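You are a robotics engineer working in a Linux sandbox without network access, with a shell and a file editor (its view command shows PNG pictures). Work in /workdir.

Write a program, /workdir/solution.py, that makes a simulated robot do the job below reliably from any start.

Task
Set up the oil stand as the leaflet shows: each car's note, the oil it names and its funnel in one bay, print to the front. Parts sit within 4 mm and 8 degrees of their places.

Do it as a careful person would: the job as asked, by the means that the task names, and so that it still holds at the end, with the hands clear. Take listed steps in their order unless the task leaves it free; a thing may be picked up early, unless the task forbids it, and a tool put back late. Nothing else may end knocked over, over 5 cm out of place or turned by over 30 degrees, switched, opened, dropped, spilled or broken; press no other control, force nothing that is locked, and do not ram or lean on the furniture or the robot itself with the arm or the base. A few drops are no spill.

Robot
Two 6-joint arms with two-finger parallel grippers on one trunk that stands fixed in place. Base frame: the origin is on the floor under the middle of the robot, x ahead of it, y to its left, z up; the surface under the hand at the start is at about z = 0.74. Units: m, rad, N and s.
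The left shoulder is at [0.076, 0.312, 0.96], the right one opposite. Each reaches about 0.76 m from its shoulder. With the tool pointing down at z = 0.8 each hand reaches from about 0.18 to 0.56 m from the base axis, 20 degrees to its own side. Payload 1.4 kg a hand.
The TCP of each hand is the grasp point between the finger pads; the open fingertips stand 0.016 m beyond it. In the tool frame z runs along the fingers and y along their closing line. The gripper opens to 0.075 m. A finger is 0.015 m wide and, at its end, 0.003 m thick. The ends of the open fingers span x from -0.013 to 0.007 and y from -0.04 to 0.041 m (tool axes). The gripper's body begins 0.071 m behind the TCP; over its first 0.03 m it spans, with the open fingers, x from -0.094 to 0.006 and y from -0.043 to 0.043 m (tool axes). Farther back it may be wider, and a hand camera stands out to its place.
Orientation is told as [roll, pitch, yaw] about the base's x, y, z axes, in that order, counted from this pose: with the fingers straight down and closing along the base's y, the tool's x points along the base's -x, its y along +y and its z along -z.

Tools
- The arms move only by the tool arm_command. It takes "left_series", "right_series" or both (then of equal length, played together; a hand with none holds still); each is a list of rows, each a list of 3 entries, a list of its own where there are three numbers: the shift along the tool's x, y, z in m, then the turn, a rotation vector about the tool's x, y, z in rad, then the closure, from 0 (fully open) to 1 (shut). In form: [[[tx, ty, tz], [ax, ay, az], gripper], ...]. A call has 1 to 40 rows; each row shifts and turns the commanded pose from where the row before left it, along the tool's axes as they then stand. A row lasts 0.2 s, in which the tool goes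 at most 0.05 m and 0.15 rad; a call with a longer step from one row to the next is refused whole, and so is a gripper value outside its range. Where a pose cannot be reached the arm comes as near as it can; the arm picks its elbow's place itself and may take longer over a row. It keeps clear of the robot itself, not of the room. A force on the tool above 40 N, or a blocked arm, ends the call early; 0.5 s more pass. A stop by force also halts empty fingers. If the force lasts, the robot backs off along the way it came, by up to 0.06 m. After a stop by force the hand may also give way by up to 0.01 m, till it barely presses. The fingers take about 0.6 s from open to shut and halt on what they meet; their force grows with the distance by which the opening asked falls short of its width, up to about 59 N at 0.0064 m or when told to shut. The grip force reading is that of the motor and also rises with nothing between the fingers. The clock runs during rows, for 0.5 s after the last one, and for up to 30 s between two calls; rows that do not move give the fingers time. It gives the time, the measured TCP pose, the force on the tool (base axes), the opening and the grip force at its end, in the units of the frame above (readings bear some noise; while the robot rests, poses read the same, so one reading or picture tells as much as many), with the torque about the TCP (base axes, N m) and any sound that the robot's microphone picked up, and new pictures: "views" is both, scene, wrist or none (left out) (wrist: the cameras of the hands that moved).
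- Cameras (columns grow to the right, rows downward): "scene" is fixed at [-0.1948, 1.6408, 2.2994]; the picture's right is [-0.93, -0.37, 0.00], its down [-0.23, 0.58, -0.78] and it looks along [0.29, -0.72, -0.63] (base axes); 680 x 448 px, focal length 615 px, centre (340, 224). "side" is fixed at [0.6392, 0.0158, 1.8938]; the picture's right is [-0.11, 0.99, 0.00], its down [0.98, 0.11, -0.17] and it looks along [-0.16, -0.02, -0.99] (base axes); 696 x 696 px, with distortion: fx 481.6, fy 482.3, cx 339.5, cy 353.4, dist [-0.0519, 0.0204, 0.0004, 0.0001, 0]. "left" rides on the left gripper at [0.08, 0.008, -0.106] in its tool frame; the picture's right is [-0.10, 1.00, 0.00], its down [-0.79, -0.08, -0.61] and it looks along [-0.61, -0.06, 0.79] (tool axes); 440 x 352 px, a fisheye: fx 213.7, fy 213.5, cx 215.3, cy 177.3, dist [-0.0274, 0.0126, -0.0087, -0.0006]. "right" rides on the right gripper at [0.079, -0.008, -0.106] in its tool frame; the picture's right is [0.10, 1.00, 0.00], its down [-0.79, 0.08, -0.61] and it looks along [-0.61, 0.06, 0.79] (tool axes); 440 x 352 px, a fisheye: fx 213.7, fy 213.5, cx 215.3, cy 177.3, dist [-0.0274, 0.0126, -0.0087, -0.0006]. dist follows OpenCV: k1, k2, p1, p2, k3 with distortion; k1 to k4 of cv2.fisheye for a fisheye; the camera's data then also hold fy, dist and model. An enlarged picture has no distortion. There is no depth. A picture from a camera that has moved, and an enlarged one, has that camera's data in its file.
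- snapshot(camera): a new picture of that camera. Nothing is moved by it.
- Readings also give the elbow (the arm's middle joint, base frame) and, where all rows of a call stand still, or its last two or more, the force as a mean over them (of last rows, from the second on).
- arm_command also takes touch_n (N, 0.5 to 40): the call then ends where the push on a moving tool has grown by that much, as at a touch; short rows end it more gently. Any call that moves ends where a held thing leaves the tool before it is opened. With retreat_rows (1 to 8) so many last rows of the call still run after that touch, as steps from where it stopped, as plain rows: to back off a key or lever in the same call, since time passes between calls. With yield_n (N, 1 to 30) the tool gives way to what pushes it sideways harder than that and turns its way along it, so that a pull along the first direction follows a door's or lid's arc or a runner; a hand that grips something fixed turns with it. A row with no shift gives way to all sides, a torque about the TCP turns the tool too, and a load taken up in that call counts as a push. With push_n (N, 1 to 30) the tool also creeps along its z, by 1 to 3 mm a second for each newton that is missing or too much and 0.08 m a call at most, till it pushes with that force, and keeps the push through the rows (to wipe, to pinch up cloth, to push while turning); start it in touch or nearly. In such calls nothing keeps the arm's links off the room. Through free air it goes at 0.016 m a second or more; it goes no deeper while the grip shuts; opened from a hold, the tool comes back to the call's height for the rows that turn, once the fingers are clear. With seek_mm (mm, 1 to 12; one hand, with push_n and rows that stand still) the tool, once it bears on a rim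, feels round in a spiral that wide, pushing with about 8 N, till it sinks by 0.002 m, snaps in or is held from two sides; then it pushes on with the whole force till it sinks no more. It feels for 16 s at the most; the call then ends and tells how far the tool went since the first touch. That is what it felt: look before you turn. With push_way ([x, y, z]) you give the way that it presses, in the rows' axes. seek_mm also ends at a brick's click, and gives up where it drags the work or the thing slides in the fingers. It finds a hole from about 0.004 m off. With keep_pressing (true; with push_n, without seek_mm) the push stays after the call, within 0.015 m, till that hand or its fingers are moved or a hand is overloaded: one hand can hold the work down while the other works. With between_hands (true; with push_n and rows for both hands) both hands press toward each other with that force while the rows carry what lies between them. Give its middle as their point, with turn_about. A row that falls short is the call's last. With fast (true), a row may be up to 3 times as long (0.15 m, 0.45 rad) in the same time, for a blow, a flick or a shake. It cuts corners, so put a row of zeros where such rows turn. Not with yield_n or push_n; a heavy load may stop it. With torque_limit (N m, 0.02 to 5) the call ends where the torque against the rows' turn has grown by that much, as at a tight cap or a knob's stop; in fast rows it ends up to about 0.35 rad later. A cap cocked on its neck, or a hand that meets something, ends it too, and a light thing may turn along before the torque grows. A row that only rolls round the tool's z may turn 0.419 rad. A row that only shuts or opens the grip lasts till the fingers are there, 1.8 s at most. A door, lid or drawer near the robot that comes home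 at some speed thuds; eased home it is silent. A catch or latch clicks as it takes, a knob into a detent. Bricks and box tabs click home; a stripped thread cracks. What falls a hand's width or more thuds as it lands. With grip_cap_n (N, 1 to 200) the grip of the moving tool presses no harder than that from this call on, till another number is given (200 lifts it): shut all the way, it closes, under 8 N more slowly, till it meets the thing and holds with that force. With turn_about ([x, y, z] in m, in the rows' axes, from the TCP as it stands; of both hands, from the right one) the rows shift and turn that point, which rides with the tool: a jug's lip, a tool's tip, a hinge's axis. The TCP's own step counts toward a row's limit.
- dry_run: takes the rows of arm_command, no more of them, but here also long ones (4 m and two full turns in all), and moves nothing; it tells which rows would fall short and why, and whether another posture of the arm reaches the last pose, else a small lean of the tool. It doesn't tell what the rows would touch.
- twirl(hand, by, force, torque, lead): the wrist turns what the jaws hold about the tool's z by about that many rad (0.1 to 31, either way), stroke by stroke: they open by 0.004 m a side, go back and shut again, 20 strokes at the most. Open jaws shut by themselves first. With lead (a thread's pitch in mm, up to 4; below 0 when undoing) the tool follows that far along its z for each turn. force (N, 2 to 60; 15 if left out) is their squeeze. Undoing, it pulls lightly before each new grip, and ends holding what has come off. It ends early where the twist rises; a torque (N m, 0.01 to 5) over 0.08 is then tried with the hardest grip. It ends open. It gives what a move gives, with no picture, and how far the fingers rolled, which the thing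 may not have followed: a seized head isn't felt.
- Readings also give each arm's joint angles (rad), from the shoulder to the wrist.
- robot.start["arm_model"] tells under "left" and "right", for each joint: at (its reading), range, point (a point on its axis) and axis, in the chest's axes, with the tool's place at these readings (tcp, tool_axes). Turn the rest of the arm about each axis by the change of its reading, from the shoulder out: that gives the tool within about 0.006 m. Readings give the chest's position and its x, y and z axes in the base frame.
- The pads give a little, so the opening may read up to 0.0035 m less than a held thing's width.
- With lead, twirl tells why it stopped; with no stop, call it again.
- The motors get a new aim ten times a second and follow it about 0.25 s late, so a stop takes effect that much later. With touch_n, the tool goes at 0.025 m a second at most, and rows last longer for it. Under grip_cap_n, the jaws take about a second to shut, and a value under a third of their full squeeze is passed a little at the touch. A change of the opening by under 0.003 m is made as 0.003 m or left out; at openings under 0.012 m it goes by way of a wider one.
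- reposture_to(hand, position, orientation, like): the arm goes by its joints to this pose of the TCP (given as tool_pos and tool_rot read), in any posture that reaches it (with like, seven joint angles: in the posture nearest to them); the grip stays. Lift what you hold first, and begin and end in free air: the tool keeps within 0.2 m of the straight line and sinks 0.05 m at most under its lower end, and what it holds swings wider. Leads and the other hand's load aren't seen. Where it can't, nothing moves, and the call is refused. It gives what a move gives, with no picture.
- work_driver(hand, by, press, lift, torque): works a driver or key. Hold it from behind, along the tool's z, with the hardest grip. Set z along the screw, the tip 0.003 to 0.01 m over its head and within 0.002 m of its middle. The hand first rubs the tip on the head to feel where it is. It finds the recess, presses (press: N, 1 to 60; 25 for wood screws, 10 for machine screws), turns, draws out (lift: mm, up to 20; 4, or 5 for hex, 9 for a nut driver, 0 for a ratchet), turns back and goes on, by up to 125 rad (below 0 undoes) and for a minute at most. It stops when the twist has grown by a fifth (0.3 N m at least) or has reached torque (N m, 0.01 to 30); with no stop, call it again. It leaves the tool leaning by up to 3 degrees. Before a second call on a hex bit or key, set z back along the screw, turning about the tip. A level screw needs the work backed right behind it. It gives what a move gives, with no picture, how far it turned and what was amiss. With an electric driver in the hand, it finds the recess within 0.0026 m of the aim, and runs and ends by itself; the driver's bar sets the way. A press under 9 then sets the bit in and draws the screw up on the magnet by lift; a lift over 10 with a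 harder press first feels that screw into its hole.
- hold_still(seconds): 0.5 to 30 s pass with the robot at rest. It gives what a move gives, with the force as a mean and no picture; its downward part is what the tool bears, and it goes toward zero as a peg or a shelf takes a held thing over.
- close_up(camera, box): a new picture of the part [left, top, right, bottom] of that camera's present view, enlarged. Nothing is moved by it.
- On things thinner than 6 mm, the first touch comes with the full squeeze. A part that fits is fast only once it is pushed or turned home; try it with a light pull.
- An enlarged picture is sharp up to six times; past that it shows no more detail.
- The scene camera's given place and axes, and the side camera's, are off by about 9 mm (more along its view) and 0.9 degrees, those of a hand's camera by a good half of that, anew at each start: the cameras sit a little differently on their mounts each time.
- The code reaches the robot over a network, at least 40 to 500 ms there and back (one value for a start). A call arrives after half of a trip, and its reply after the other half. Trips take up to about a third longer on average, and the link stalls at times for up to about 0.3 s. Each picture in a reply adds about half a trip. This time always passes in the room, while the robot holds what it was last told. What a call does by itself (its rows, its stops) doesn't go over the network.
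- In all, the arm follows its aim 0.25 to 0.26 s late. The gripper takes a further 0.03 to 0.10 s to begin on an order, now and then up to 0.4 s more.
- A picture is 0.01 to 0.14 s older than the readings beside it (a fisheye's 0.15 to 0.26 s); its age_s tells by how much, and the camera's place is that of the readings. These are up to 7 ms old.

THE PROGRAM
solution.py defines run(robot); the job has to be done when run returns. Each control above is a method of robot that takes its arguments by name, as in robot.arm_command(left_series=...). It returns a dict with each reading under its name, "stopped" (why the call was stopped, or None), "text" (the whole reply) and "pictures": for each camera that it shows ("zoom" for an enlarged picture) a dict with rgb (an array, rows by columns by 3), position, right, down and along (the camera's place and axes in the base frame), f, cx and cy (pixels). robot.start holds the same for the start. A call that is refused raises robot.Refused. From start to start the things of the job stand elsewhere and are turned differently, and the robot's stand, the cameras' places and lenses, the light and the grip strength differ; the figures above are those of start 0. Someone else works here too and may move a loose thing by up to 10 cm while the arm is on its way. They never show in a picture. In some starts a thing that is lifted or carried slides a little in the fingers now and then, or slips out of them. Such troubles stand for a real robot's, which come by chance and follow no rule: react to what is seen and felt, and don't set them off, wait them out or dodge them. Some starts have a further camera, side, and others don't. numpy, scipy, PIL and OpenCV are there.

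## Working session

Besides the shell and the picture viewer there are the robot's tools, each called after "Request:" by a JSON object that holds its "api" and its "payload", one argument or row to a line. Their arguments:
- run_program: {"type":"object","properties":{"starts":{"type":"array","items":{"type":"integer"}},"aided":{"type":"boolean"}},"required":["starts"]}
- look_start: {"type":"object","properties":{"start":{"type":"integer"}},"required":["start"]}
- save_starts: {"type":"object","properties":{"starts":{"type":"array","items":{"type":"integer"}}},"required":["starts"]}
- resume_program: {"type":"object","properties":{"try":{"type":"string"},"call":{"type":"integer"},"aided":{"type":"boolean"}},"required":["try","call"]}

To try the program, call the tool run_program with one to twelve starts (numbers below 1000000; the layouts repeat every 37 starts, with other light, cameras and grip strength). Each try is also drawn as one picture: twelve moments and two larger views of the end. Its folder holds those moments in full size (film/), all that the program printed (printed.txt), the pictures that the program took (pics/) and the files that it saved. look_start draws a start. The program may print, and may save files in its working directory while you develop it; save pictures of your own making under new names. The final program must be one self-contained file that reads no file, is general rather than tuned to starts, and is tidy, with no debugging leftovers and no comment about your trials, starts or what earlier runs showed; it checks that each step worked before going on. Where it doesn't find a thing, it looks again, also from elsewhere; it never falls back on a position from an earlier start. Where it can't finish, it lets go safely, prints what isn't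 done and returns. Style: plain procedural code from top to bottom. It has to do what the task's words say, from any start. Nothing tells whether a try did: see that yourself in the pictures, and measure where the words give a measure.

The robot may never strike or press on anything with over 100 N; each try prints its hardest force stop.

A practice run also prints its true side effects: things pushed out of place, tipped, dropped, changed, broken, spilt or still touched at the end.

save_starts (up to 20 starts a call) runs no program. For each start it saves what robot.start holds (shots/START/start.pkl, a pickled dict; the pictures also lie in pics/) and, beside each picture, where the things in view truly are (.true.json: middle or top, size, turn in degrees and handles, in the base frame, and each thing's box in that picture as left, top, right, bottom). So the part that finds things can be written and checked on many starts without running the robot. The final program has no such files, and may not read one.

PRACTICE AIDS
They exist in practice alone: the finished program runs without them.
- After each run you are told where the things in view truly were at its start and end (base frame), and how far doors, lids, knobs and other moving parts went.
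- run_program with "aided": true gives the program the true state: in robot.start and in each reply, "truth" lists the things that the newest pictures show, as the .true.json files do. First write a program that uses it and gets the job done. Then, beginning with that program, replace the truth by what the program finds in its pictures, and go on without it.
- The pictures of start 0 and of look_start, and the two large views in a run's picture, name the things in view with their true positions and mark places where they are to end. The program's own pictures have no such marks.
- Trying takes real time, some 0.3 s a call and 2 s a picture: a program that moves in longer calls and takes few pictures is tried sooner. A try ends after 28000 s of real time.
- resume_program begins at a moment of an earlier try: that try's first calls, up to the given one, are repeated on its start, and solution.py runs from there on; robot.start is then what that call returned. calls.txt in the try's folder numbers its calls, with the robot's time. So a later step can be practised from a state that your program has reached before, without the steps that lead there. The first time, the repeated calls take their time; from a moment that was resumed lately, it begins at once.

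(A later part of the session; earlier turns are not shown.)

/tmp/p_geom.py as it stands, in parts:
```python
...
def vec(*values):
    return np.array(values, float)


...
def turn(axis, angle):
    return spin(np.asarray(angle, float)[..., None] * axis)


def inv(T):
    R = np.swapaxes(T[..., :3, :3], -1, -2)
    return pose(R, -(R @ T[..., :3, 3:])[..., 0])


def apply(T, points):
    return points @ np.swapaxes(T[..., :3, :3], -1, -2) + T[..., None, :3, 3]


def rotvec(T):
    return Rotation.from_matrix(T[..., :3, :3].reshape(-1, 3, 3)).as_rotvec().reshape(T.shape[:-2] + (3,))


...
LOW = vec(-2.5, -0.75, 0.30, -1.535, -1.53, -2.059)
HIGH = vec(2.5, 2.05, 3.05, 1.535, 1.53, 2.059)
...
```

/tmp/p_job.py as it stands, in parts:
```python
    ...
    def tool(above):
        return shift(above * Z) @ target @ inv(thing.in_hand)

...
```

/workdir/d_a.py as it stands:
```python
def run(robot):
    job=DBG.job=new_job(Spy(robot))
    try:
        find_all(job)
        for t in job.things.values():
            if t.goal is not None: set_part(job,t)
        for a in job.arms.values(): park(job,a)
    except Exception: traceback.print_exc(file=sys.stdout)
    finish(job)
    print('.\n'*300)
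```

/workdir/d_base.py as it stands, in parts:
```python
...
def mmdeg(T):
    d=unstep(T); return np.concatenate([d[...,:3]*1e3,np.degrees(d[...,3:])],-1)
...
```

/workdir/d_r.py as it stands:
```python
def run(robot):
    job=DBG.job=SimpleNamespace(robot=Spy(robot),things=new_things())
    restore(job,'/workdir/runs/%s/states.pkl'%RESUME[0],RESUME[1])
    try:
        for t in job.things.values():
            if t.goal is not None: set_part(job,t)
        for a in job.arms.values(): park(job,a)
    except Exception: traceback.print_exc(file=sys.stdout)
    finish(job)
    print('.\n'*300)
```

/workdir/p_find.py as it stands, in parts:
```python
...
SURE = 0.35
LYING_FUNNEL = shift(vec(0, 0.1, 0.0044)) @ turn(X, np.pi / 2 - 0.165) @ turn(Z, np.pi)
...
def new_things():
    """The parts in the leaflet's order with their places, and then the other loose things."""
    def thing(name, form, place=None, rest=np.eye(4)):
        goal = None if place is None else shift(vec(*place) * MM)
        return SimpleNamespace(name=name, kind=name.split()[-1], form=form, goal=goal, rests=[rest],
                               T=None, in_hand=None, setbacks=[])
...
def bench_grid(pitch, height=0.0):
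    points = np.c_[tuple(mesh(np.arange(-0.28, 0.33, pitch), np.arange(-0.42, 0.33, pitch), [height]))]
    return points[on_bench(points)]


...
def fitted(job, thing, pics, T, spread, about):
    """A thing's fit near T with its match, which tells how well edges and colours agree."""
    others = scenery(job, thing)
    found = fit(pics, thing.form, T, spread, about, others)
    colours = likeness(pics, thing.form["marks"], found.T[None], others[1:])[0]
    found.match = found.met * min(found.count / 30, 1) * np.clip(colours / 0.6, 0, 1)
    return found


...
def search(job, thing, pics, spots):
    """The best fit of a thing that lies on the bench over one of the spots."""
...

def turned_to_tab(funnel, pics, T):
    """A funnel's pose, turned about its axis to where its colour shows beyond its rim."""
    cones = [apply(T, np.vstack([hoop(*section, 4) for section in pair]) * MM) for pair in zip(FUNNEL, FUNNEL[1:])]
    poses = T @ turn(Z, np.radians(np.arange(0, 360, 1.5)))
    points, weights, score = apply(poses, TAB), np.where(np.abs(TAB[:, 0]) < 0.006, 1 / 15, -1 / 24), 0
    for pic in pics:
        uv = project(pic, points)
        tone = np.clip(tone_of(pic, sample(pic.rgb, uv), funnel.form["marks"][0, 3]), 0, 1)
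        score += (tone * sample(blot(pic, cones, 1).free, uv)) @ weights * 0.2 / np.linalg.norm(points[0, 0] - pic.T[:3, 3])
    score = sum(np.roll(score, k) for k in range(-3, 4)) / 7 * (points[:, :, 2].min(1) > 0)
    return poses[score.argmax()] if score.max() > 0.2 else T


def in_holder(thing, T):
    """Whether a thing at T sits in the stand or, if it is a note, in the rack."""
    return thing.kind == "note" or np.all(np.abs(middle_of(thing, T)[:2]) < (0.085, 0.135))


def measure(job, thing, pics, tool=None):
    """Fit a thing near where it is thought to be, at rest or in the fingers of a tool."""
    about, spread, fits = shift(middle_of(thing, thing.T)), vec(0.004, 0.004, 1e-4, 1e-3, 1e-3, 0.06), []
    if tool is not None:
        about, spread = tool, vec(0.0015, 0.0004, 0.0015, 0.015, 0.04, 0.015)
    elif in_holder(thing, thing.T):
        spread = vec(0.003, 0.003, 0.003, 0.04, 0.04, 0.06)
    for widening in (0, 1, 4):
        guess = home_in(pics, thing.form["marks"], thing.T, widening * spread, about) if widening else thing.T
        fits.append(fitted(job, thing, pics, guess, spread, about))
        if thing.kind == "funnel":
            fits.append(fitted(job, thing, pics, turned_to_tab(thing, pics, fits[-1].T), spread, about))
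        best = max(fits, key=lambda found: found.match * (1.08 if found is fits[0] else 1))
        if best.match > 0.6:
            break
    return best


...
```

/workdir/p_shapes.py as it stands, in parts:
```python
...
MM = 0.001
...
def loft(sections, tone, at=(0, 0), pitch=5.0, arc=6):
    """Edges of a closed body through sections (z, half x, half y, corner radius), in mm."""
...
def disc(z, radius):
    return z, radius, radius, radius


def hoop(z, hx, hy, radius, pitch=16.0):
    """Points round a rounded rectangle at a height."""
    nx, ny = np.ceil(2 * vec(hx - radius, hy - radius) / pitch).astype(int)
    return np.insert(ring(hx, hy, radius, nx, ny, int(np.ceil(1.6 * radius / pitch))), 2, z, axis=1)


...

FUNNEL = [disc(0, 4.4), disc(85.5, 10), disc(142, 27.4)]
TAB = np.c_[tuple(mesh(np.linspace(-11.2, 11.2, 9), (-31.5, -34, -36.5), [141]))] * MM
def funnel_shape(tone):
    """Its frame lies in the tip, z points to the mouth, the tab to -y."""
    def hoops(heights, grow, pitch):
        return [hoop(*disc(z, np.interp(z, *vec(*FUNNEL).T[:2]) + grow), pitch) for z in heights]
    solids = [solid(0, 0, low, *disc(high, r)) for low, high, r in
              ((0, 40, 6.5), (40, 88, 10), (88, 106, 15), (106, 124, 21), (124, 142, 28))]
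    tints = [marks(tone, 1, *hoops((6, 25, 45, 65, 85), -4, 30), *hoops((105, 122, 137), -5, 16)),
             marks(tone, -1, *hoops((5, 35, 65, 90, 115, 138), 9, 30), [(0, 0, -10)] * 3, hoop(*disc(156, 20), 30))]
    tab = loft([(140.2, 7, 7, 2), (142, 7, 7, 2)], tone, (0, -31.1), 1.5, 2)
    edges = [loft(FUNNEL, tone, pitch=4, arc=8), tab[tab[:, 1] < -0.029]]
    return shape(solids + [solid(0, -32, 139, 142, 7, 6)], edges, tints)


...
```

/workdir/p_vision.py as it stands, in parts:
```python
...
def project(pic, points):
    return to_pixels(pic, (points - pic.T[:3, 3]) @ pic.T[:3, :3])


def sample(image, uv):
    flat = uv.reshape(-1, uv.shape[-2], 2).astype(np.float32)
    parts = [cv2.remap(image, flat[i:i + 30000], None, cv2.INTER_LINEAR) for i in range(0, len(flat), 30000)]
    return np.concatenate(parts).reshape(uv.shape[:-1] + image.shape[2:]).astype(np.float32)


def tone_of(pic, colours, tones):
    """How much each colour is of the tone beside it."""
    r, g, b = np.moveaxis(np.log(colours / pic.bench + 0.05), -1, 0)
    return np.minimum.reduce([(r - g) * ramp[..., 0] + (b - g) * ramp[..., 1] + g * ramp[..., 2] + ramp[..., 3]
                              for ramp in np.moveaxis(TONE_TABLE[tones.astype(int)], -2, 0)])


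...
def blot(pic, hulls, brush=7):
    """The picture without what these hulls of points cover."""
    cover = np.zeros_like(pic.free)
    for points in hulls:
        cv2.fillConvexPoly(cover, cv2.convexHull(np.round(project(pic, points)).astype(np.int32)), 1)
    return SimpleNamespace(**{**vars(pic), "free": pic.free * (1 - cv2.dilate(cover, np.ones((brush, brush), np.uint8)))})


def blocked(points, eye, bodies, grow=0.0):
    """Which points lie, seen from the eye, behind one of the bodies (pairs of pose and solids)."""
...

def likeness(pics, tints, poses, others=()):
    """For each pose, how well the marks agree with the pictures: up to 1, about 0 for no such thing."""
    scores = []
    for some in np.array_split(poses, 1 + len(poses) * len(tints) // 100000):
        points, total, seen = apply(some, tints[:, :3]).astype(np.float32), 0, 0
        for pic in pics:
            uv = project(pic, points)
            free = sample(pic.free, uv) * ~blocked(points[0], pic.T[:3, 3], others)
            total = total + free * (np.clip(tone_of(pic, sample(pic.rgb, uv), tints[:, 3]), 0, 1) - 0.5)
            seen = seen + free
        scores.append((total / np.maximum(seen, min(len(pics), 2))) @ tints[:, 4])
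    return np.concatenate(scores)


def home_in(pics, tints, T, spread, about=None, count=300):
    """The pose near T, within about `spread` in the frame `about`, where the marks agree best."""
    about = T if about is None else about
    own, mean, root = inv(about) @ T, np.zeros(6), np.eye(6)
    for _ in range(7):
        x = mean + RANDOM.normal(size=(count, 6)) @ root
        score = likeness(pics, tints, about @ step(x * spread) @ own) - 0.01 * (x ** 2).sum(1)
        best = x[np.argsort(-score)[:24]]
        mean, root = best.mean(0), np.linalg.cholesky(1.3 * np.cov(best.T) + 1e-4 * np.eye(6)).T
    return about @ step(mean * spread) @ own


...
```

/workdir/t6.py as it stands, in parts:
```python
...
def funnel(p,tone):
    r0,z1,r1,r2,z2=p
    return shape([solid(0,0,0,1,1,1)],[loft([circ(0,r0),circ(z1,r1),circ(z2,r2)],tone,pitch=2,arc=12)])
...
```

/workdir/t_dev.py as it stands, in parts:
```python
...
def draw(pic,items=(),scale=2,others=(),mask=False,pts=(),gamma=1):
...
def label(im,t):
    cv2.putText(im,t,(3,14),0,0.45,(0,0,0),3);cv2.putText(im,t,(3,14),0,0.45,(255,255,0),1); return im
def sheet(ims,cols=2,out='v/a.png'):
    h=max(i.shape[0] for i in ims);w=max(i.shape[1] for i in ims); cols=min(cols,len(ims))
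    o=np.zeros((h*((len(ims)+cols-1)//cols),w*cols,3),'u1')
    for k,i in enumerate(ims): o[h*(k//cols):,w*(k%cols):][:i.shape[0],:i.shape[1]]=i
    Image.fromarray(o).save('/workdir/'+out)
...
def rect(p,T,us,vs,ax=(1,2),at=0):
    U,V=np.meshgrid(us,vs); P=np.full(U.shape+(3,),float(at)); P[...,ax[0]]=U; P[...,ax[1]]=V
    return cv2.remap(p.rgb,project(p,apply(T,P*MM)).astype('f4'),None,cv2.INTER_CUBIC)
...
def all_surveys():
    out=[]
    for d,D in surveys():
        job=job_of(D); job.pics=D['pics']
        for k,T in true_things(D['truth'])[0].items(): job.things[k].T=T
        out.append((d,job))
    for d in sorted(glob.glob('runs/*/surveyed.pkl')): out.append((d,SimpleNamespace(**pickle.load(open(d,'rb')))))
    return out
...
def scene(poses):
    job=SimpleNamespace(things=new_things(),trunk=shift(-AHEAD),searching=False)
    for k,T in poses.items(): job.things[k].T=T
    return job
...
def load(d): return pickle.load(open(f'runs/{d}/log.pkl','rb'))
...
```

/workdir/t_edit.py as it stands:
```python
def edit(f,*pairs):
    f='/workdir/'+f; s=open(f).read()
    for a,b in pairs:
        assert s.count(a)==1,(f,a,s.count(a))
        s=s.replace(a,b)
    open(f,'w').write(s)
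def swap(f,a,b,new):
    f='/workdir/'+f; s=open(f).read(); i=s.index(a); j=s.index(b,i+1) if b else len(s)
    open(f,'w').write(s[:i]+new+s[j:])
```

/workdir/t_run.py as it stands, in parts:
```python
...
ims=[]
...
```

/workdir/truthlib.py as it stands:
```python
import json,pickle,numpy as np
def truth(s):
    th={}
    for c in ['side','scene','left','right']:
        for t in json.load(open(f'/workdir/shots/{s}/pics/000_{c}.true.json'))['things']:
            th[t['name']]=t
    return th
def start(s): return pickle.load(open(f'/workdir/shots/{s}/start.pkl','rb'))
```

```bash
cd /workdir; sed -i "s/print('.\\\\n'\*300)/print('='*1500)/" d_a.py d_r.py; cat > pr <<'EOF'
#!/bin/bash
# pr run [grep pattern]
grep -v "^ *File\|^    \|Traceback\|^\.$\|^$\|^====" /workdir/runs/$1/printed.txt | grep -E "${2:-.}" | sed 's/  */ /g; s/\[ /[/g; s/ \]/]/g; s/\. / /g' | cut -c1-200
EOF
chmod +x pr; ./pr 024_start17
```

```text
PLAN call 86 orange funnel set cost 2.2 right yaw 100 lean 85 y 12 to [49.5 78 33 0 0 -60.]
 89 279 pre-grasp orange funnel m 0.38/0.82/101 at [7.5 -233.7 20.8] r [18 -108.4 128.7] true [9.5 -232 20.] yaw 33 tilt 81
 92 287 gripped orange funnel miss [-1.2 -0.3 -2.7] [-0.2 0.2 0.4] w 52.6 F [1 0 -0.7] g 15
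 94 290 in hand orange funnel m 0.36/0.87/83 at [10.1 -236.3 39.] r [16.4 -107.6 128.9] d [-1.7 -0.1 2.8 -0.3 -0.4 1.] stand 0.00 true [11.5 -232 42.] yaw 31 tilt 81
 97 305 in hand orange funnel m 0.53/0.84/83 at [45 74.8 215.9] r [-1.6 0.1 -59.7] d [-0.2 0.3 1.4 -0.4 1.6 -0.1] stand 0.00 true [42.5 72 212.] yaw -150 tilt 1
101 316 hover orange funnel miss [-0.3 0.3 -0.1] [0.1 0.1 0.1] w 52.5 F [-0.3 0 0.] g 14
102 317 in hand orange funnel m 0.54/0.84/83 at [45.8 75.3 200.2] r [-0.9 0.4 -60.] d [-0.5 0.1 1.3 -0 1 -0.1] stand 0.00 true [43.5 73 196.] yaw -150 tilt 1
105 325 hover orange funnel miss [-0.1 -0.5 -1.1] [-0 0 -0.1] w 52.5 F [0.1 0.9 0.8] g 13
106 327 down 0 orange funnel miss [0.3 1.1 82.] [0.1 -0.1 -0.1] w 52.5 F [0.6 0.5 -0.3] g 14
107 330 bottom orange funnel miss [1.2 1 4.3] [0.6 -0.6 -0.2] w 52.5 F [-0.6 -0.6 0.9] g 14
111 337 after orange funnel m 0.67/0.67/94 at [38.8 73.2 107.7] r [7.3 -0.6 -89.6] true [46.5 76 104.] yaw -151 tilt 3
111 337 find orange funnel m 0.67/0.67/93 at [38.5 73.1 107.9] r [5.6 -0.4 -91.2] true [46.5 76 104.] yaw -151 tilt 3
114 351 find orange funnel m 0.63/0.63/204 at [49 83.5 107.2] r [5.1 3.3 -171.6] true [46.5 76 104.] yaw -151 tilt 3
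PLAN call 114 orange funnel twist cost 0.3 right yaw 70 lean 45 y 7 to [49.5 78 33 0 0 0.]
118 366 pre-grasp orange funnel m 0.74/0.74/110 at [47.1 76.1 105.4] r [2.7 -1.7 -57.7] true [46.5 76 104.] yaw -151 tilt 3
121 372 gripped orange funnel miss [0.8 0 -1.3] [-0.2 0.1 0.2] w 52.5 F [0.7 0.3 0.1] g 9
123 380 in hand orange funnel m 0.54/0.73/57 at [54.3 80.9 109.6] r [-0.3 1.2 127.6] d [-4.8 -3.2 4.6 -91.7 0.4 -89.2] stand 0.65 true [50.5 73 110.] yaw -94 tilt 1
SETBACK out of the right arm's reach
128 388 find orange funnel m 0.53/0.65/66 at [53.9 78.1 106.1] r [-2.7 0.9 126.2] true [49.5 73 105.] yaw -95 tilt 2
131 401 find orange funnel m 0.57/0.69/179 at [55 81.6 105.1] r [-3.2 0.6 130.7] true [49.5 73 105.] yaw -95 tilt 2
PLAN call 131 orange funnel twist cost 0.3 left yaw -85 lean 40 y -6 to [49.5 78 33 0 0 0.]
134 412 pre-grasp orange funnel m 0.80/0.81/105 at [50.1 73.3 105.4] r [-0.3 -1.3 -6.2] true [49.5 73 105.] yaw -95 tilt 2
SETBACK the orange funnel is not where it was
139 419 find orange funnel m 0.63/0.77/109 at [50.6 74.1 104.8] r [-0.6 -1.4 -6.6] true [49.5 73 105.] yaw -95 tilt 2
141 428 find orange funnel m 0.52/0.71/182 at [50.4 73.6 105.3] r [-0.5 -1.4 -5.1] true [49.5 73 105.] yaw -95 tilt 2
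PLAN call 141 blue funnel set cost 1.3 right yaw 110 lean 50 y 7 to [49.5 0 33 0 0 -30.]
145 450 pre-grasp blue funnel m 0.76/0.76/128 at [93.3 -232.5 20.6] r [18.1 -108.4 128.8] true [94.5 -232 20.] yaw 33 tilt 81
148 457 gripped blue funnel miss [-0.4 2.1 -2.6] [0.4 0.1 -0.3] w 52.4 F [-0.2 -0.6 0.7] g 13
150 460 in hand blue funnel m 0.86/0.86/101 at [94.4 -233.2 39.8] r [18.3 -110.7 127.7] d [-2.5 0.3 3.5 -0.1 1.6 -0.2] stand 0.00 true [95.5 -232 41.] yaw 35 tilt 81
153 478 in hand blue funnel m 0.78/0.78/104 at [44.6 2.2 212.3] r [1.3 1.4 -29.5] d [-3 0.4 2.9 -0.7 -1.9 0.4] stand 0.60 true [44.5 -2 211.] yaw -116 tilt 5
157 488 hover blue funnel miss [-0.8 -0.9 0.1] [0 -0.3 -0.2] w 52.3 F [4.1 1 0.7] g 12
158 489 in hand blue funnel m 0.78/0.78/102 at [46.8 -4.9 200.1] r [0 -0.7 -30.] d [0.1 0.6 -0.1 0.1 0.3 -0.4] stand 0.62 true [46.5 -9 199.] yaw -117 tilt 4
161 496 hover blue funnel miss [0.8 0.4 -0.7] [-0.1 0.2 -0.2] w 52.3 F [3.1 0.6 1.7] g 12
162 498 down 0 blue funnel miss [-0.3 -0.6 81.5] [-0.1 -0.2 0.] w 52.3 F [1 0.4 0.2] g 11
163 502 bottom blue funnel miss [0.7 1.1 4.5] [0.5 -0.7 0.1] w 52.3 F [1 0.8 -0.2] g 12
167 508 after blue funnel m 0.53/0.77/54 at [48.5 -8.1 106.6] r [-3.4 -1.6 -17.5] true [47.5 -4 104.] yaw -114 tilt 2
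PLAN call 167 blue funnel twist cost 0.2 left yaw -45 lean 25 y -2 to [49.5 0 33 0 0 0.]
171 525 pre-grasp blue funnel m 0.39/0.76/66 at [49.1 -5.9 103.3] r [2.3 -1.3 -22.] true [47.5 -4 104.] yaw -114 tilt 2
174 532 gripped blue funnel miss [0.8 0.8 -0.4] [0.2 -0.1 -0.] w 52.4 F [0.7 0.3 0.4] g 10
176 537 in hand blue funnel m 0.54/0.75/74 at [49.6 -7.1 108.8] r [-0.2 0.7 -1.1] d [-1.1 -0.7 0.7 0.8 0.5 0.4] stand 0.70 true [48.5 -5 110.] yaw -92 tilt 1
178 540 bottom blue funnel miss [0.9 -0.5 -0.7] [-0.2 -0.3 0.5] w 52.4 F [1.5 0.2 0.7] g 10
182 546 after blue funnel m 0.47/0.78/96 at [50.9 -6.3 103.2] r [-0.9 -0.3 -0.6] true [49.5 -5 105.] yaw -90 tilt 1
PLAN call 182 green funnel set cost 1.6 right yaw -110 lean -70 y 11 to [49.5 -78 33 0 0 30.]
186 573 pre-grasp green funnel m 0.70/0.72/122 at [-87.3 -235.2 20.6] r [20.5 106.6 -126.7] true [-85.5 -232 20.] yaw 147 tilt 81
189 581 gripped green funnel miss [-0.9 2.1 -0.3] [0.4 0.3 -0.1] w 52.3 F [-0.6 -0.2 0.4] g 10
191 584 in hand green funnel m 0.50/0.80/39 at [-82.5 -231.7 41.9] r [17.4 109.4 -131.3] d [-1.8 -0.5 1.7 -5.3 0.6 3.2] stand 0.00 true [-82.5 -231 43.] yaw 145 tilt 80
194 601 in hand green funnel m 0.35/0.70/38 at [54 -86.3 212.8] r [-0.1 -0.6 29.2] d [-0.4 0.3 -0.8 0 -0.3 -0.3] stand 0.04 true [53.5 -84 214.] yaw -61 tilt 2
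195 604 hover green funnel miss [-0.2 0.5 1.] [-0.1 -0 -0.3] w 52.3 F [0.6 -0.2 -0.6] g 10
196 606 in hand green funnel m 0.33/0.65/38 at [52.2 -82.5 201.2] r [-0.6 -0.2 29.4] d [0.2 0.1 -0.1 -0.3 -0.5 -0.] stand 0.14 true [52.5 -81 201.] yaw -60 tilt 1
SETBACK the right arm ended early: out of reach
out of the right arm's reach
<run_path>.Setback: the right arm ended early: out of reach
During handling of the above exception, another exception occurred:
<run_path>.Setback: out of the right arm's reach
```

```bash
cd /workdir && cat > t4.py <<'EOF'
L=load('024_start17'); ims=[]; seen=set()
f=new_things()
for tag,name,T,T0,pic,poses,tr in L:
    if pic.n in (111,114,123,128,150,153,158,167,196) and pic.n not in seen:
        seen.add(pic.n); c=project(pic,apply(T,vec(0,0,.1)[None]))[0]*1.6; x=int(np.clip(c[0]-220,0,260)); y=int(np.clip(c[1]-200,0,160))
        ims.append(label(draw(pic,[(f[name].form,T,(0,255,0) if 'green' not in name else (255,0,255))],scale=1.6)[y:y+400,x:x+440].copy(),f'{pic.n} {tag} {tr}'))
sheet(ims,3)
M=pickle.load(open('runs/024_start17/moves.pkl','rb'))
for c,h,aims,q0,q,held,sag in M:
    if c>=194: print(c,np.degrees(aims.min(0)).round(1),np.degrees(aims.max(0)).round(1),np.degrees(q).round(1))
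print(np.degrees(LOW),np.degrees(HIGH))
EOF
./mk t4.py; grep -n "reach" runs/024_start17/calls.txt | cut -c1-400 | tail -3
```

```text
194 [ 12.1  61.7  34.8  93.1  69.7 -77.9] [ 12.1  61.7  34.8  93.1  69.7 -77.9] [ 12.2  58.6  40.7  88.5  69.4 -79.7]
195 [ 12.3  61.8  34.5  91.2  69.2 -77.7] [ 12.9  63.   37.4  93.7  69.8 -77. ] [ 12.8  59.1  42.5  86.6  69.4 -79.9]
196 [ 12.9  61.8  37.4  91.2  69.8 -77.6] [ 12.9  61.8  37.4  91.2  69.8 -77.6] [ 12.8  59.1  42.5  86.6  69.4 -79.9]
197 [ 12.3  62.2  32.5  91.3  69.8 -77.4] [ 12.9  65.   37.5  96.1  70.3 -75.1] [ 12.6  59.5  42.5  86.9  69.4 -79.2]
198 [ 12.6  59.7  42.1  87.2  69.4 -79.1] [ 12.6  59.7  42.1  87.2  69.4 -79.1] [ 12.6  59.5  42.5  86.9  69.4 -79.2]
199 [ 12.6  60.4  39.1  88.1  69.4 -78.5] [ 12.6  62.2  41.4  90.4  69.4 -77. ] [ 12.7  60.3  43.2  87.1  69.8 -78.4]
200 [ 12.6  62.2  39.1  90.3  69.4 -77. ] [ 12.6  62.2  39.1  90.3  69.4 -77. ] [ 12.6  60.9  42.1  88.2  69.8 -78. ]
[-143.24  -42.97   17.19  -87.95  -87.66 -117.97] [143.24 117.46 174.75  87.95  87.66 117.97]
```

View /workdir/v/a.png

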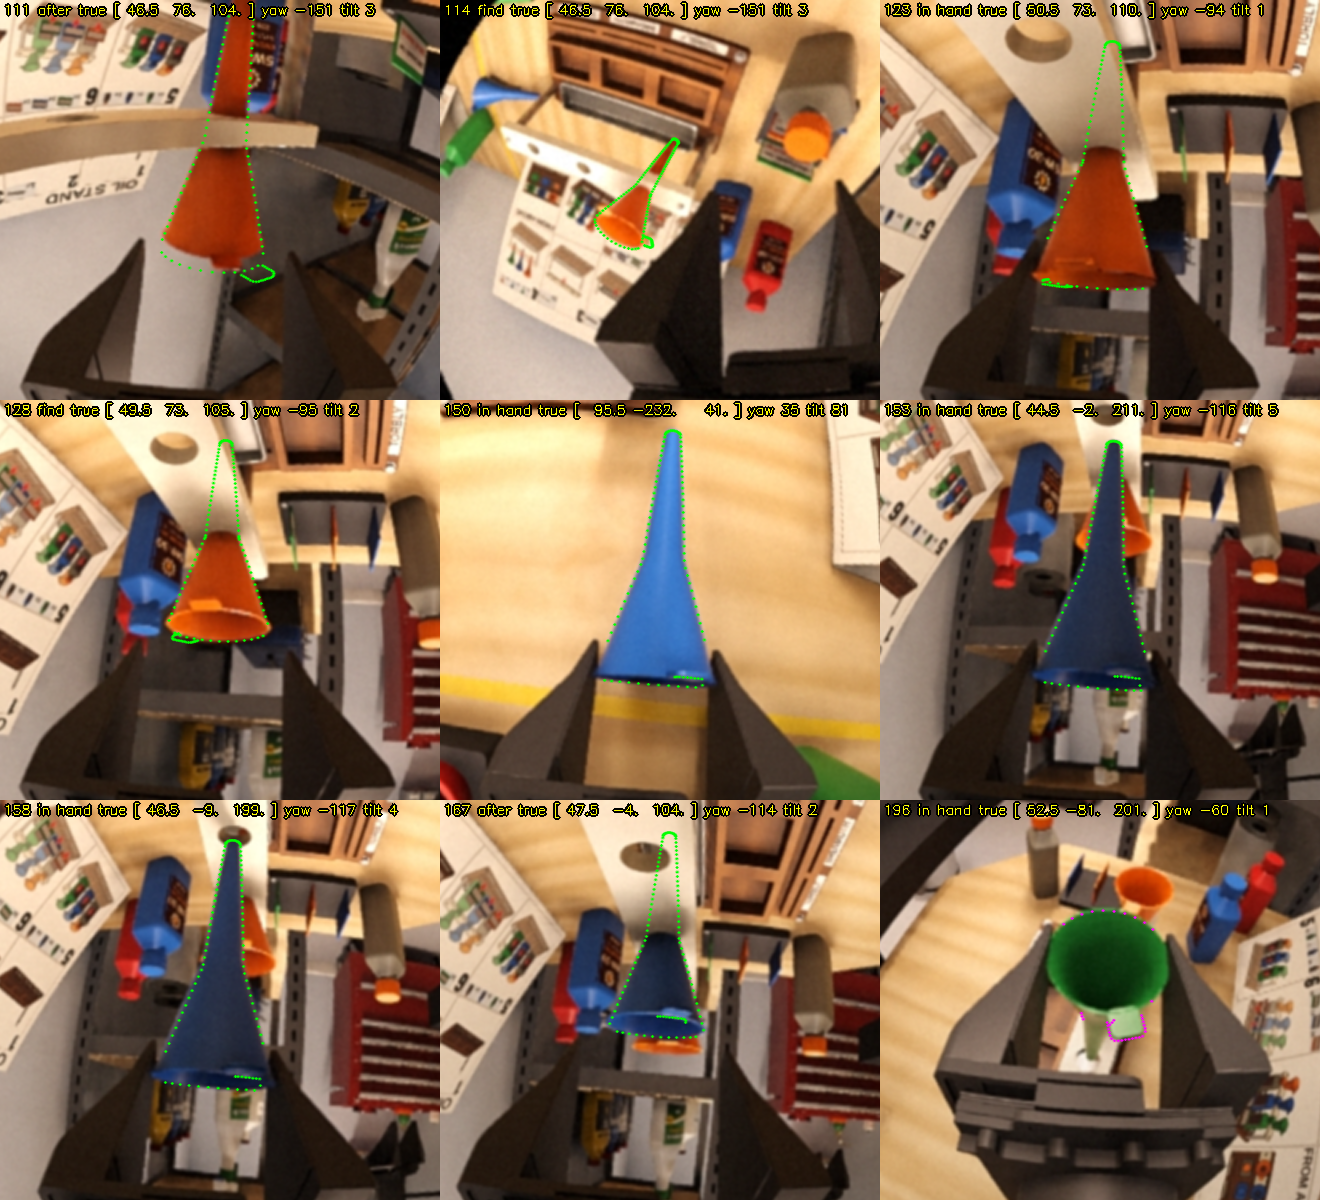

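```bash
cd /workdir && cat > t4.py <<'EOF'
import truthlib
tr=truthlib.truth(17)
for k in ('small blue funnel','small blue oil bottle','blue oil note','drip tray','funnel rail'): print(k,tr[k]['size'])
L=load('024_start17'); ims=[]; seen=set()
f=new_things()
for tag,name,T,T0,pic,poses,tr in L:
    if pic.n in (145,186,171,89) and pic.n not in seen:
        seen.add(pic.n)
        e=apply(inv(T),pic.T[None,:3,3])[0]; a=np.arctan2(e[1],e[0]); F=T@turn(Z,a); D=np.hypot(*e[:2])*1e3; print(pic.n,e*1e3)
        zs=np.arange(-5,150,1/6); rs=np.arange(-36,36,1/6)
        im=rect(pic,F,rs,zs,(1,2),0).copy()
        for z in range(0,143,3):
            r=np.interp(z,*vec(*FUNNEL).T[:2]); sl=.066 if z<85.5 else .308
            c=(r+sl*(e[2]*1e3-z))/D; x=r*c; y=r*np.sqrt(1-c*c); k=D/(D-x)
            for s in (-1,1): cv2.circle(im,(int((s*y*k+36)*6),int((e[2]*1e3+(z-e[2]*1e3)*k+5)*6)),1,(255,0,255),-1)
        ims.append(label(im,f'{pic.n}'))
sheet(ims,4)
EOF
./mk t4.py
```

```text
small blue funnel [0.066, 0.056, 0.142]
small blue oil bottle [0.058, 0.042, 0.146]
blue oil note [0.068, 0.002, 0.048]
drip tray [0.205, 0.049, 0.018]
funnel rail [0.266, 0.04, 0.012]
89 [  30.6  -172.82   66.28]
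145 [  70.84 -169.01  181.95]
171 [-102.44  111.04  243.82]
186 [ -50.88 -115.72  275.18]
```

View /workdir/v/a.png

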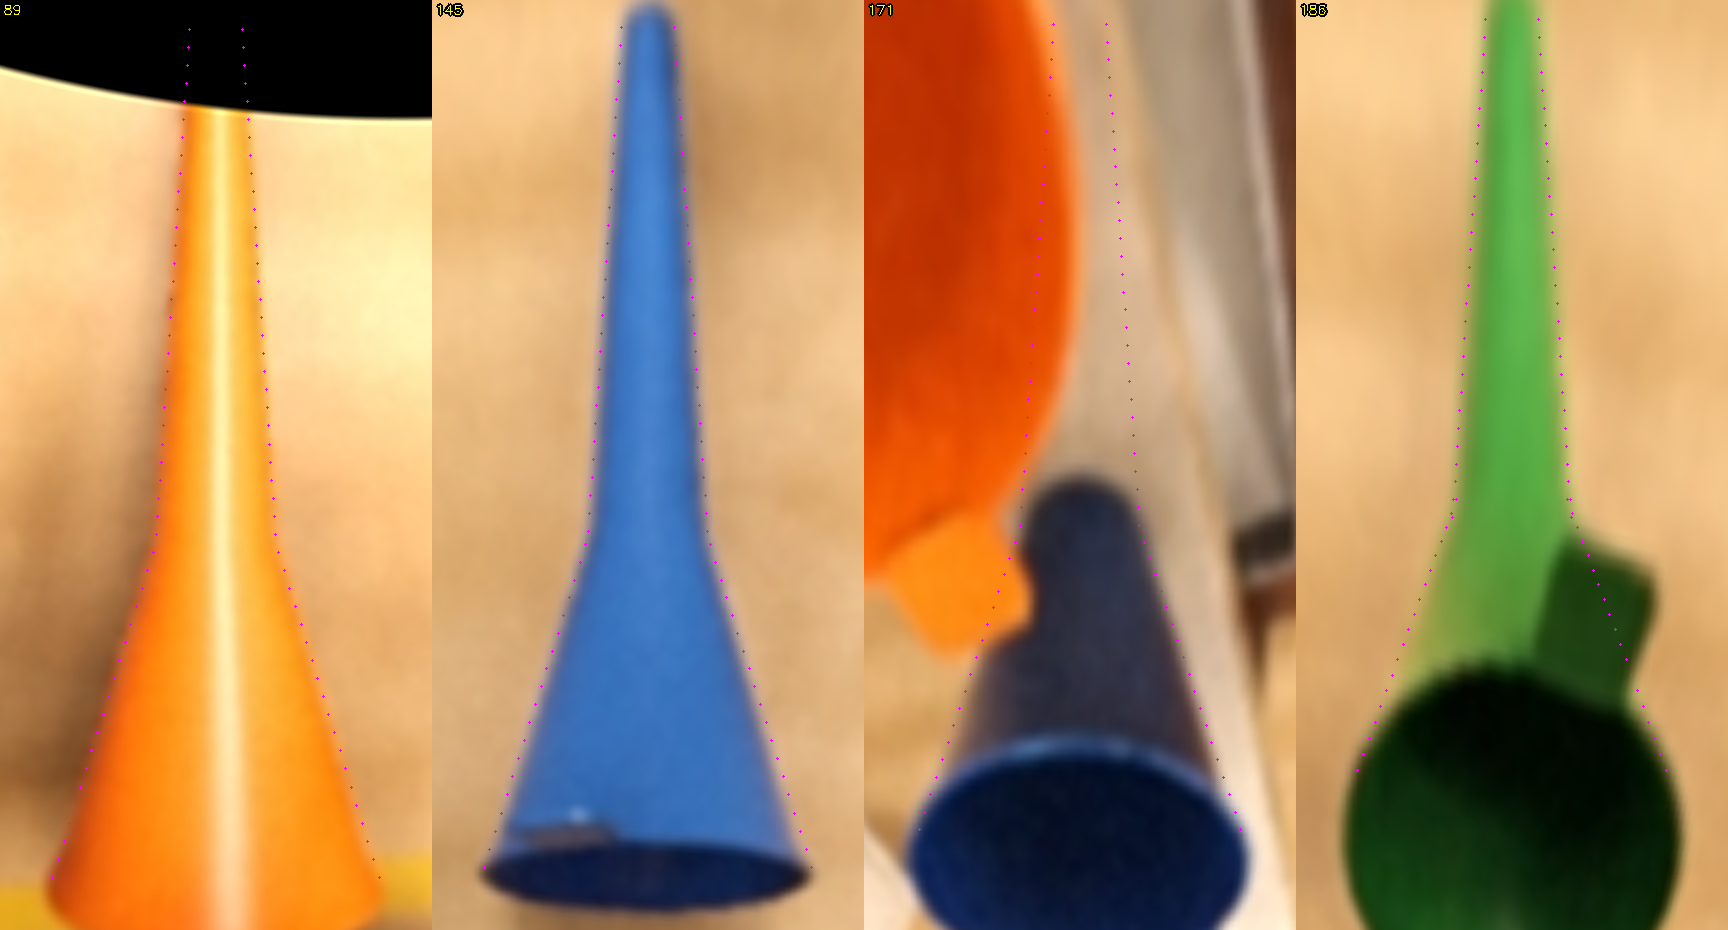

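```bash
cd /workdir && python - <<'EOF'
from t_edit import *
edit('p_shapes.py',('FUNNEL = [disc(0, 4.4), disc(85.5, 10), disc(142, 27.4)]','FUNNEL = [disc(0, 4.1), disc(86, 9.5), disc(139, 25), disc(139.5, 27.6), disc(142, 27.6)]'))
swap('p_vision.py','def likeness(','def home_in(','''def likeness(pics, tints, poses, others=(), least_share=1.0):
    """For each pose, how well the marks agree with the pictures: up to 1, about 0 for no such thing.

    Marks that no picture shows count as undecided, as far as fewer than the least share of them are shown."""
    scores, weights = [], tints[:, 4]
    for some in np.array_split(poses, 1 + len(poses) * len(tints) // 100000):
        points, total, seen = apply(some, tints[:, :3]).astype(np.float32), 0, 0
        for pic in pics:
            uv = project(pic, points)
            free = sample(pic.free, uv) * ~blocked(points[0], pic.T[:3, 3], others)
            total = total + free * (np.clip(tone_of(pic, sample(pic.rgb, uv), tints[:, 3]), 0, 1) - 0.5)
            seen = seen + free
        needed = np.maximum(seen, min(len(pics), 2))
        scores.append((total / needed) @ weights / np.maximum((seen / needed) @ np.abs(weights) / np.abs(weights).sum(), least_share))
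    return np.concatenate(scores)


''')
edit('p_find.py',('found.T[None], others[1:])[0]','found.T[None], others[1:], 0.5)[0]'),
('''        if thing.kind == "funnel":
            fits.append(fitted(job, thing, pics, turned_to_tab(thing, pics, fits[-1].T), spread, about))
        best = max(fits, key=lambda found: found.match * (1.08 if found is fits[0] else 1))
        if best.match > 0.6:''','''        best = max(fits, key=lambda found: found.met ** 2 * found.match * (1.2 if found is fits[0] else 1))
        if best.met > 0.75 and best.match > SURE:'''))
swap('p_find.py','def turned_to_tab(','def in_holder(','''def turned_to_tab(funnel, pics, T):
    """A funnel's pose, turned about its axis to where its colour shows beyond its rim; and how clearly it does."""
    cones = [apply(T, np.vstack([hoop(*section, 4) for section in pair]) * MM) for pair in zip(FUNNEL, FUNNEL[1:])]
    poses = T @ turn(Z, np.radians(np.arange(0, 360, 1.5)))
    points, weights, score = apply(poses, TAB), np.where(np.abs(TAB[:, 0]) < 0.006, 1 / 15, -1 / 15), 0
    for pic in pics:
        uv, view = project(pic, points), pic.T[:3, 3] - points.mean((0, 1))
        tone = np.clip(tone_of(pic, sample(pic.rgb, uv), funnel.form["marks"][0, 3]), 0, 1)
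        size = min(0.2 * abs(view @ T[:3, 2]) / (view @ view), 1)
        score += size * np.where(sample(blot(pic, cones, 3).free, uv), tone, weights < 0) @ weights.clip(None, 1) * (sample(pic.free, uv).min(1) > 0)
    score = sum(np.roll(score, k) for k in range(-3, 4)) / 7 * (points[:, :, 2].min(1) > 0)
    return poses[score.argmax()], score.max()


''')
EOF
cat > t4.py <<'EOF'
L=load('022_start2')+load('022_start17')+load('024_start17'); seen=set()
for tag,name,T,T0,pic,poses,tr in L:
    if 'funnel' in name.split()[-1] and pic.n>80 and id(pic) not in seen:
        seen.add(id(pic)); job=scene(poses); t=job.things[name]; yaw=float(tr.split('yaw')[1].split()[0]); t.T=T0
        if T[2,2]>.9: t.T=T0@turn(Z,np.radians(yaw+90)-rotvec(T0)[2])
        f=measure(job,t,[pic],pic.tool if tag=='in hand' else None); p=t.form['skin']
        c=apply(f.T,((p.min(0)+p.max(0))/2)[None])[0]*1e3; tc=vec(*tr.split('[')[1].split(']')[0].split())
        U,sc=turned_to_tab(t,[pic],f.T)
        print(pic.n,tag[:3],name[0],'%.2f %.2f'%(f.match,f.met),(c-tc).round(1),'tilt %.0f'%np.degrees(np.arccos(f.T[2,2])),tr.split()[-1],'yaw %.0f'%(np.degrees(rotvec(f.T)[2])-yaw-90) if T[2,2]>.9 else '','tab %.0f %.2f'%(mmdeg(inv(f.T)@U)[5],sc))
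EOF
./mk t4.py | sed 's/  */ /g'
```

```text
110 pre o 0.35 0.62 [ 2.2 -2.6 0.9] tilt 81 81 tab 0 0.39
115 in o 0.28 0.66 [ 2.2 -0.5 1.8] tilt 83 81 tab 6 0.42
118 in o 0.49 0.62 [-1.5 0.4 0.8] tilt 3 1 yaw 0 tab 8 0.37
122 in o 0.49 0.62 [-1.9 -0.9 -0.1] tilt 2 1 yaw 0 tab 8 0.37
132 fin o 0.53 0.57 [-1. -0.6 -1.1] tilt 3 2 yaw 1 tab 0 0.29
134 fin o 0.63 0.68 [ 0.7 0.9 -0.1] tilt 1 2 yaw -0 tab 2 0.13
138 pre o 0.67 0.70 [-0.3 -0.6 -1. ] tilt 2 2 yaw 1 tab -2 0.51
146 fin o 0.57 0.57 [-3.4 -0.1 6.3] tilt 3 2 yaw 10 tab -15 0.36
149 fin o 0.58 0.58 [ -4.6 -12.3 9.6] tilt 2 2 yaw 12 tab 6 0.02
153 pre o 0.72 0.72 [ 0.2 -0.3 0.4] tilt 2 2 yaw 2 tab 0 0.48
162 fin o 0.68 0.73 [ 0.8 -0.4 0.1] tilt 4 4 yaw 2 tab 0 0.47
165 fin o 0.58 0.60 [2.1 1.4 0.1] tilt 4 4 yaw -3 tab -4 0.07
169 pre o 0.72 0.72 [ 0.4 -0.4 0.3] tilt 4 4 yaw 1 tab -3 0.40
89 pre o 0.27 0.60 [-2.3 -0.4 0.8] tilt 81 81 tab 2 0.19
97 in o 0.24 0.66 [-2.7 -0.1 0.2] tilt 83 81 tab 8 0.29
100 in o 0.48 0.67 [-1.6 -0.4 2.3] tilt 5 1 yaw 1 tab 7 0.29
102 in o 0.50 0.67 [-1.6 -1.3 1.6] tilt 2 1 yaw 1 tab 7 0.32
109 fin o 0.57 0.62 [-3.6 -1.9 0.4] tilt 0 1 yaw 1 tab 0 0.28
112 fin o 0.79 0.79 [ 1.3 -0.4 -0.1] tilt 1 1 yaw -1 tab 3 0.26
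115 pre o 0.73 0.73 [ 0.5 -0.4 -0.5] tilt 1 1 yaw 1 tab 0 0.55
89 pre o 0.18 0.56 [-1.7 -0.9 0.8] tilt 81 81 tab 2 0.29
94 in o 0.29 0.67 [-1.4 -1.5 0.8] tilt 83 81 tab 6 0.38
97 in o 0.48 0.66 [-0.4 -0.2 1.9] tilt 4 1 yaw 0 tab 4 0.44
102 in o 0.47 0.66 [-1.1 -0.9 2. ] tilt 4 1 yaw -0 tab 4 0.45
111 aft o 0.56 0.61 [-4. -2.5 0.5] tilt 0 3 yaw -0 tab 0 0.24
114 fin o 0.64 0.64 [-4.2 0.8 2. ] tilt 6 3 yaw 1 tab -123 0.00
118 pre o 0.65 0.65 [-1.2 -0.2 1.6] tilt 4 3 yaw 1 tab 47 0.00
123 in o 0.48 0.48 [-0.9 -2.6 -0. ] tilt 1 1 yaw -1 tab 2 0.00
128 fin o 0.50 0.50 [-0.8 -4.6 1.3] tilt 2 2 yaw 2 tab 53 0.00
131 fin o 0.80 0.80 [ 2.8 -1.2 -0.4] tilt 1 2 yaw 1 tab -9 0.05
134 pre o 0.68 0.68 [-0.6 -0.6 1. ] tilt 2 2 yaw -0 tab 5 0.16
139 fin o 0.64 0.64 [-0.4 -0.2 0.7] tilt 2 2 yaw -1 tab 6 0.15
141 fin o 0.49 0.62 [ 0.1 0.5 -0.5] tilt 0 2 yaw 0 tab 21 0.05
145 pre b 0.71 0.71 [-1.1 -0.1 0.7] tilt 81 81 tab 94 0.00
150 in b 0.88 0.88 [-1.4 -0.2 0.7] tilt 81 81 tab 0 0.00
153 in b 0.81 0.81 [0.4 2.9 1.3] tilt 2 5 yaw -0 tab 0 0.00
158 in b 0.79 0.79 [0.8 3.3 1.2] tilt 0 4 yaw -0 tab 0 0.00
167 aft b 0.56 0.58 [ 0.7 -2.9 2. ] tilt 2 2 yaw -4 tab 95 0.04
171 pre b 0.60 0.74 [ 0.1 -0.4 -0.2] tilt 3 2 yaw 1 tab 0 0.30
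176 in b 0.63 0.67 [ 0.9 -1.5 -0.9] tilt 1 1 yaw -0 tab 0 0.00
182 aft b 0.50 0.74 [ 0.9 -0.7 -1.3] tilt 1 1 yaw -0 tab 0 0.51
186 pre g 0.62 0.66 [-1.7 -2.7 0.6] tilt 81 81 tab 34 0.00
191 in g 0.35 0.44 [-1.1 -1.9 2.1] tilt 82 80 tab -8 0.09
194 in g 0.40 0.65 [ 0.2 -3.2 -1.1] tilt 1 2 yaw -0 tab 0 0.05
196 in g 0.38 0.61 [-0.4 -2.3 0.2] tilt 1 1 yaw -1 tab -176 0.11
```

```bash
cd /workdir && python - <<'EOF'
from t_edit import *
edit('p_shapes.py',('disc(139, 25), disc(139.5, 27.6), disc(142, 27.6)]','disc(139, 25), disc(142, 27.6)]'),
('''    edges = [loft(FUNNEL, tone, pitch=4, arc=8), tab[tab[:, 1] < -0.029]]
''','''    cone, lip = (loft(sections, tone, pitch=4, arc=8) for sections in (FUNNEL[:3], [disc(139, 26.7), FUNNEL[3]]))
    edges = [cone[cone[:, 2] < 0.138], lip[lip[:, 2] > 0.141], tab[tab[:, 1] < -0.029]]
'''))
edit('p_find.py',('@ weights.clip(None, 1) *','@ weights *'))
EOF
cat > t4.py <<'EOF'
L=load('022_start2')+load('022_start17')+load('024_start17'); seen=set(); ih=None
for tag,name,T,T0,pic,poses,tr in L:
    if 'funnel' in name.split()[-1] and pic.n>80 and id(pic) not in seen:
        seen.add(id(pic)); job=scene(poses); t=job.things[name]; yaw=float(tr.split('yaw')[1].split()[0]); t.T=T0
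        if T[2,2]>.9: t.T=T0@turn(Z,np.radians(yaw+90)-rotvec(T0)[2])
        if tag=='in hand' and ih is not None: t.T=pic.tool@ih
        f=measure(job,t,[pic],pic.tool if tag=='in hand' else None); p=t.form['skin']
        ih=inv(pic.tool)@f.T if tag=='in hand' else None
        c=apply(f.T,((p.min(0)+p.max(0))/2)[None])[0]*1e3; tc=vec(*tr.split('[')[1].split(']')[0].split())
        U,sc=turned_to_tab(t,[pic],f.T)
        if tag in('in hand','after','pre-grasp'): print(pic.n,tag[:3],name[0],'%.2f %.2f'%(f.match,f.met),(c-tc).round(1),'tilt %.0f'%np.degrees(np.arccos(f.T[2,2])),tr.split()[-1],'yaw %.0f'%(np.degrees(rotvec(f.T)[2])-yaw-90) if T[2,2]>.9 else '','tab %.0f %.2f'%(mmdeg(inv(f.T)@U)[5],sc))
for d,job in all_surveys()[:8]:
    job.searching=False; out=d[5:17]
    for t in job.things.values():
        if t.kind=='funnel' and t.T is not None:
            t.form=new_things()[t.name].form; t.rests=[LYING_FUNNEL]
            f=search(job,t,job.pics,bench_grid(.008)); U,sc=turned_to_tab(t,job.pics,f.T); out+=' | %.2f %.2f roll %.0f %.2f'%(f.match,f.met,mmdeg(inv(f.T)@U)[5],sc)
    print(out)
EOF
./mk t4.py | sed 's/  */ /g'
```

```text
110 pre o 0.44 0.79 [ 2.2 -2.6 0.9] tilt 81 81 tab -2 0.39
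115 in o 0.36 0.86 [ 2.2 -0.5 1.8] tilt 83 81 tab 6 0.42
118 in o 0.64 0.83 [-1.4 0.5 0.4] tilt 4 1 yaw 1 tab 6 0.44
122 in o 0.64 0.83 [-1.8 -0.9 -0.2] tilt 3 1 yaw 1 tab 6 0.43
138 pre o 0.85 0.89 [-0.2 -0.3 -1. ] tilt 2 2 yaw 1 tab -2 0.51
153 pre o 0.85 0.85 [ 0.3 -0.4 0.3] tilt 3 2 yaw 2 tab 0 0.48
169 pre o 0.86 0.86 [ 0.3 -0.4 0.4] tilt 4 4 yaw 1 tab -3 0.41
89 pre o 0.34 0.74 [-2.3 -0.5 0.8] tilt 81 81 tab 2 0.19
97 in o 0.31 0.84 [-2.7 -0.1 0.2] tilt 83 81 tab 8 0.29
100 in o 0.60 0.84 [-1.7 -0.6 2.3] tilt 5 1 yaw 1 tab 8 0.28
102 in o 0.56 0.84 [-1.3 -1.1 1.6] tilt 4 1 yaw 1 tab 8 0.27
115 pre o 0.90 0.90 [ 0.5 -0.4 -0.5] tilt 1 1 yaw 1 tab 0 0.55
89 pre o 0.23 0.69 [-1.7 -1.1 0.8] tilt 81 81 tab 0 0.22
94 in o 0.37 0.86 [-1.3 -1.5 0.8] tilt 83 81 tab 6 0.38
97 in o 0.62 0.85 [-0.6 -0.3 1.9] tilt 5 1 yaw 0 tab 4 0.44
102 in o 0.60 0.84 [-1.1 -1. 1.9] tilt 4 1 yaw 0 tab 4 0.45
111 aft o 0.71 0.77 [-3.8 -2.4 0.4] tilt 1 3 yaw 0 tab 0 0.23
118 pre o 0.76 0.76 [-1. -0.2 1.5] tilt 4 3 yaw 1 tab 45 0.00
123 in o 0.65 0.65 [-0.7 -2.4 -0.1] tilt 1 1 yaw -1 tab 2 0.00
134 pre o 0.81 0.81 [-0.6 -0.6 1. ] tilt 2 2 yaw 0 tab 5 0.17
145 pre b 0.83 0.83 [-1.1 -0.1 0.7] tilt 81 81 tab 90 0.00
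150 in b 0.88 0.88 [-1.4 -0.2 0.7] tilt 81 81 tab 0 0.00
153 in b 0.79 0.79 [-0.1 0.1 -0.4] tilt 6 5 yaw -4 tab 0 0.00
158 in b 0.81 0.81 [ 0.4 -0.1 -0.4] tilt 4 4 yaw -3 tab 0 0.00
167 aft b 0.71 0.71 [ 0.7 -5.7 3. ] tilt 4 2 yaw 5 tab 99 0.03
171 pre b 0.65 0.82 [ 0.3 -0.6 0. ] tilt 2 2 yaw 2 tab 0 0.30
176 in b 0.68 0.75 [ 0.1 -0.9 -0.4] tilt 1 1 yaw 0 tab 0 0.00
182 aft b 0.56 0.83 [ 0.2 0.1 -0.6] tilt 2 1 yaw 0 tab 0 0.52
186 pre g 0.68 0.72 [-1.7 -2.7 0.6] tilt 81 81 tab 0 0.00
191 in g 0.40 0.49 [-1.1 -2.1 2.3] tilt 82 80 tab -8 0.08
194 in g 0.38 0.59 [ 1.9 -4.9 0.3] tilt 2 2 yaw 6 tab 166 0.13
196 in g 0.31 0.50 [ 0.5 -3.1 1.4] tilt 1 1 yaw 6 tab 179 0.12
011_start0/s | 0.52 0.59 roll 120 -0.00 | 0.65 0.65 roll 120 -0.00 | 0.57 0.69 roll 122 -0.00
012_start1/s | 0.45 0.63 roll 120 -0.00 | 0.65 0.65 roll 120 -0.00 | 0.58 0.70 roll 120 -0.00
012_start16/ | 0.51 0.64 roll 122 -0.00 | 0.66 0.66 roll 120 -0.00 | 0.61 0.72 roll 122 -0.00
012_start17/ | 0.36 0.57 roll 120 -0.00 | 0.67 0.67 roll 120 -0.00 | 0.61 0.73 roll 120 -0.00
012_start24/ | 0.55 0.66 roll 122 -0.00 | 0.66 0.66 roll 120 -0.00 | 0.60 0.69 roll 122 -0.00
012_start27/ | 0.52 0.61 roll 120 -0.00 | 0.66 0.66 roll 120 -0.00 | 0.56 0.68 roll 120 -0.00
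012_start3/s | 0.56 0.65 roll 120 -0.00 | 0.67 0.67 roll 120 -0.00 | 0.58 0.68 roll 120 -0.00
012_start40/ | 0.55 0.63 roll 120 -0.00 | 0.65 0.65 roll 120 -0.00 | 0.56 0.69 roll 120 -0.00
```

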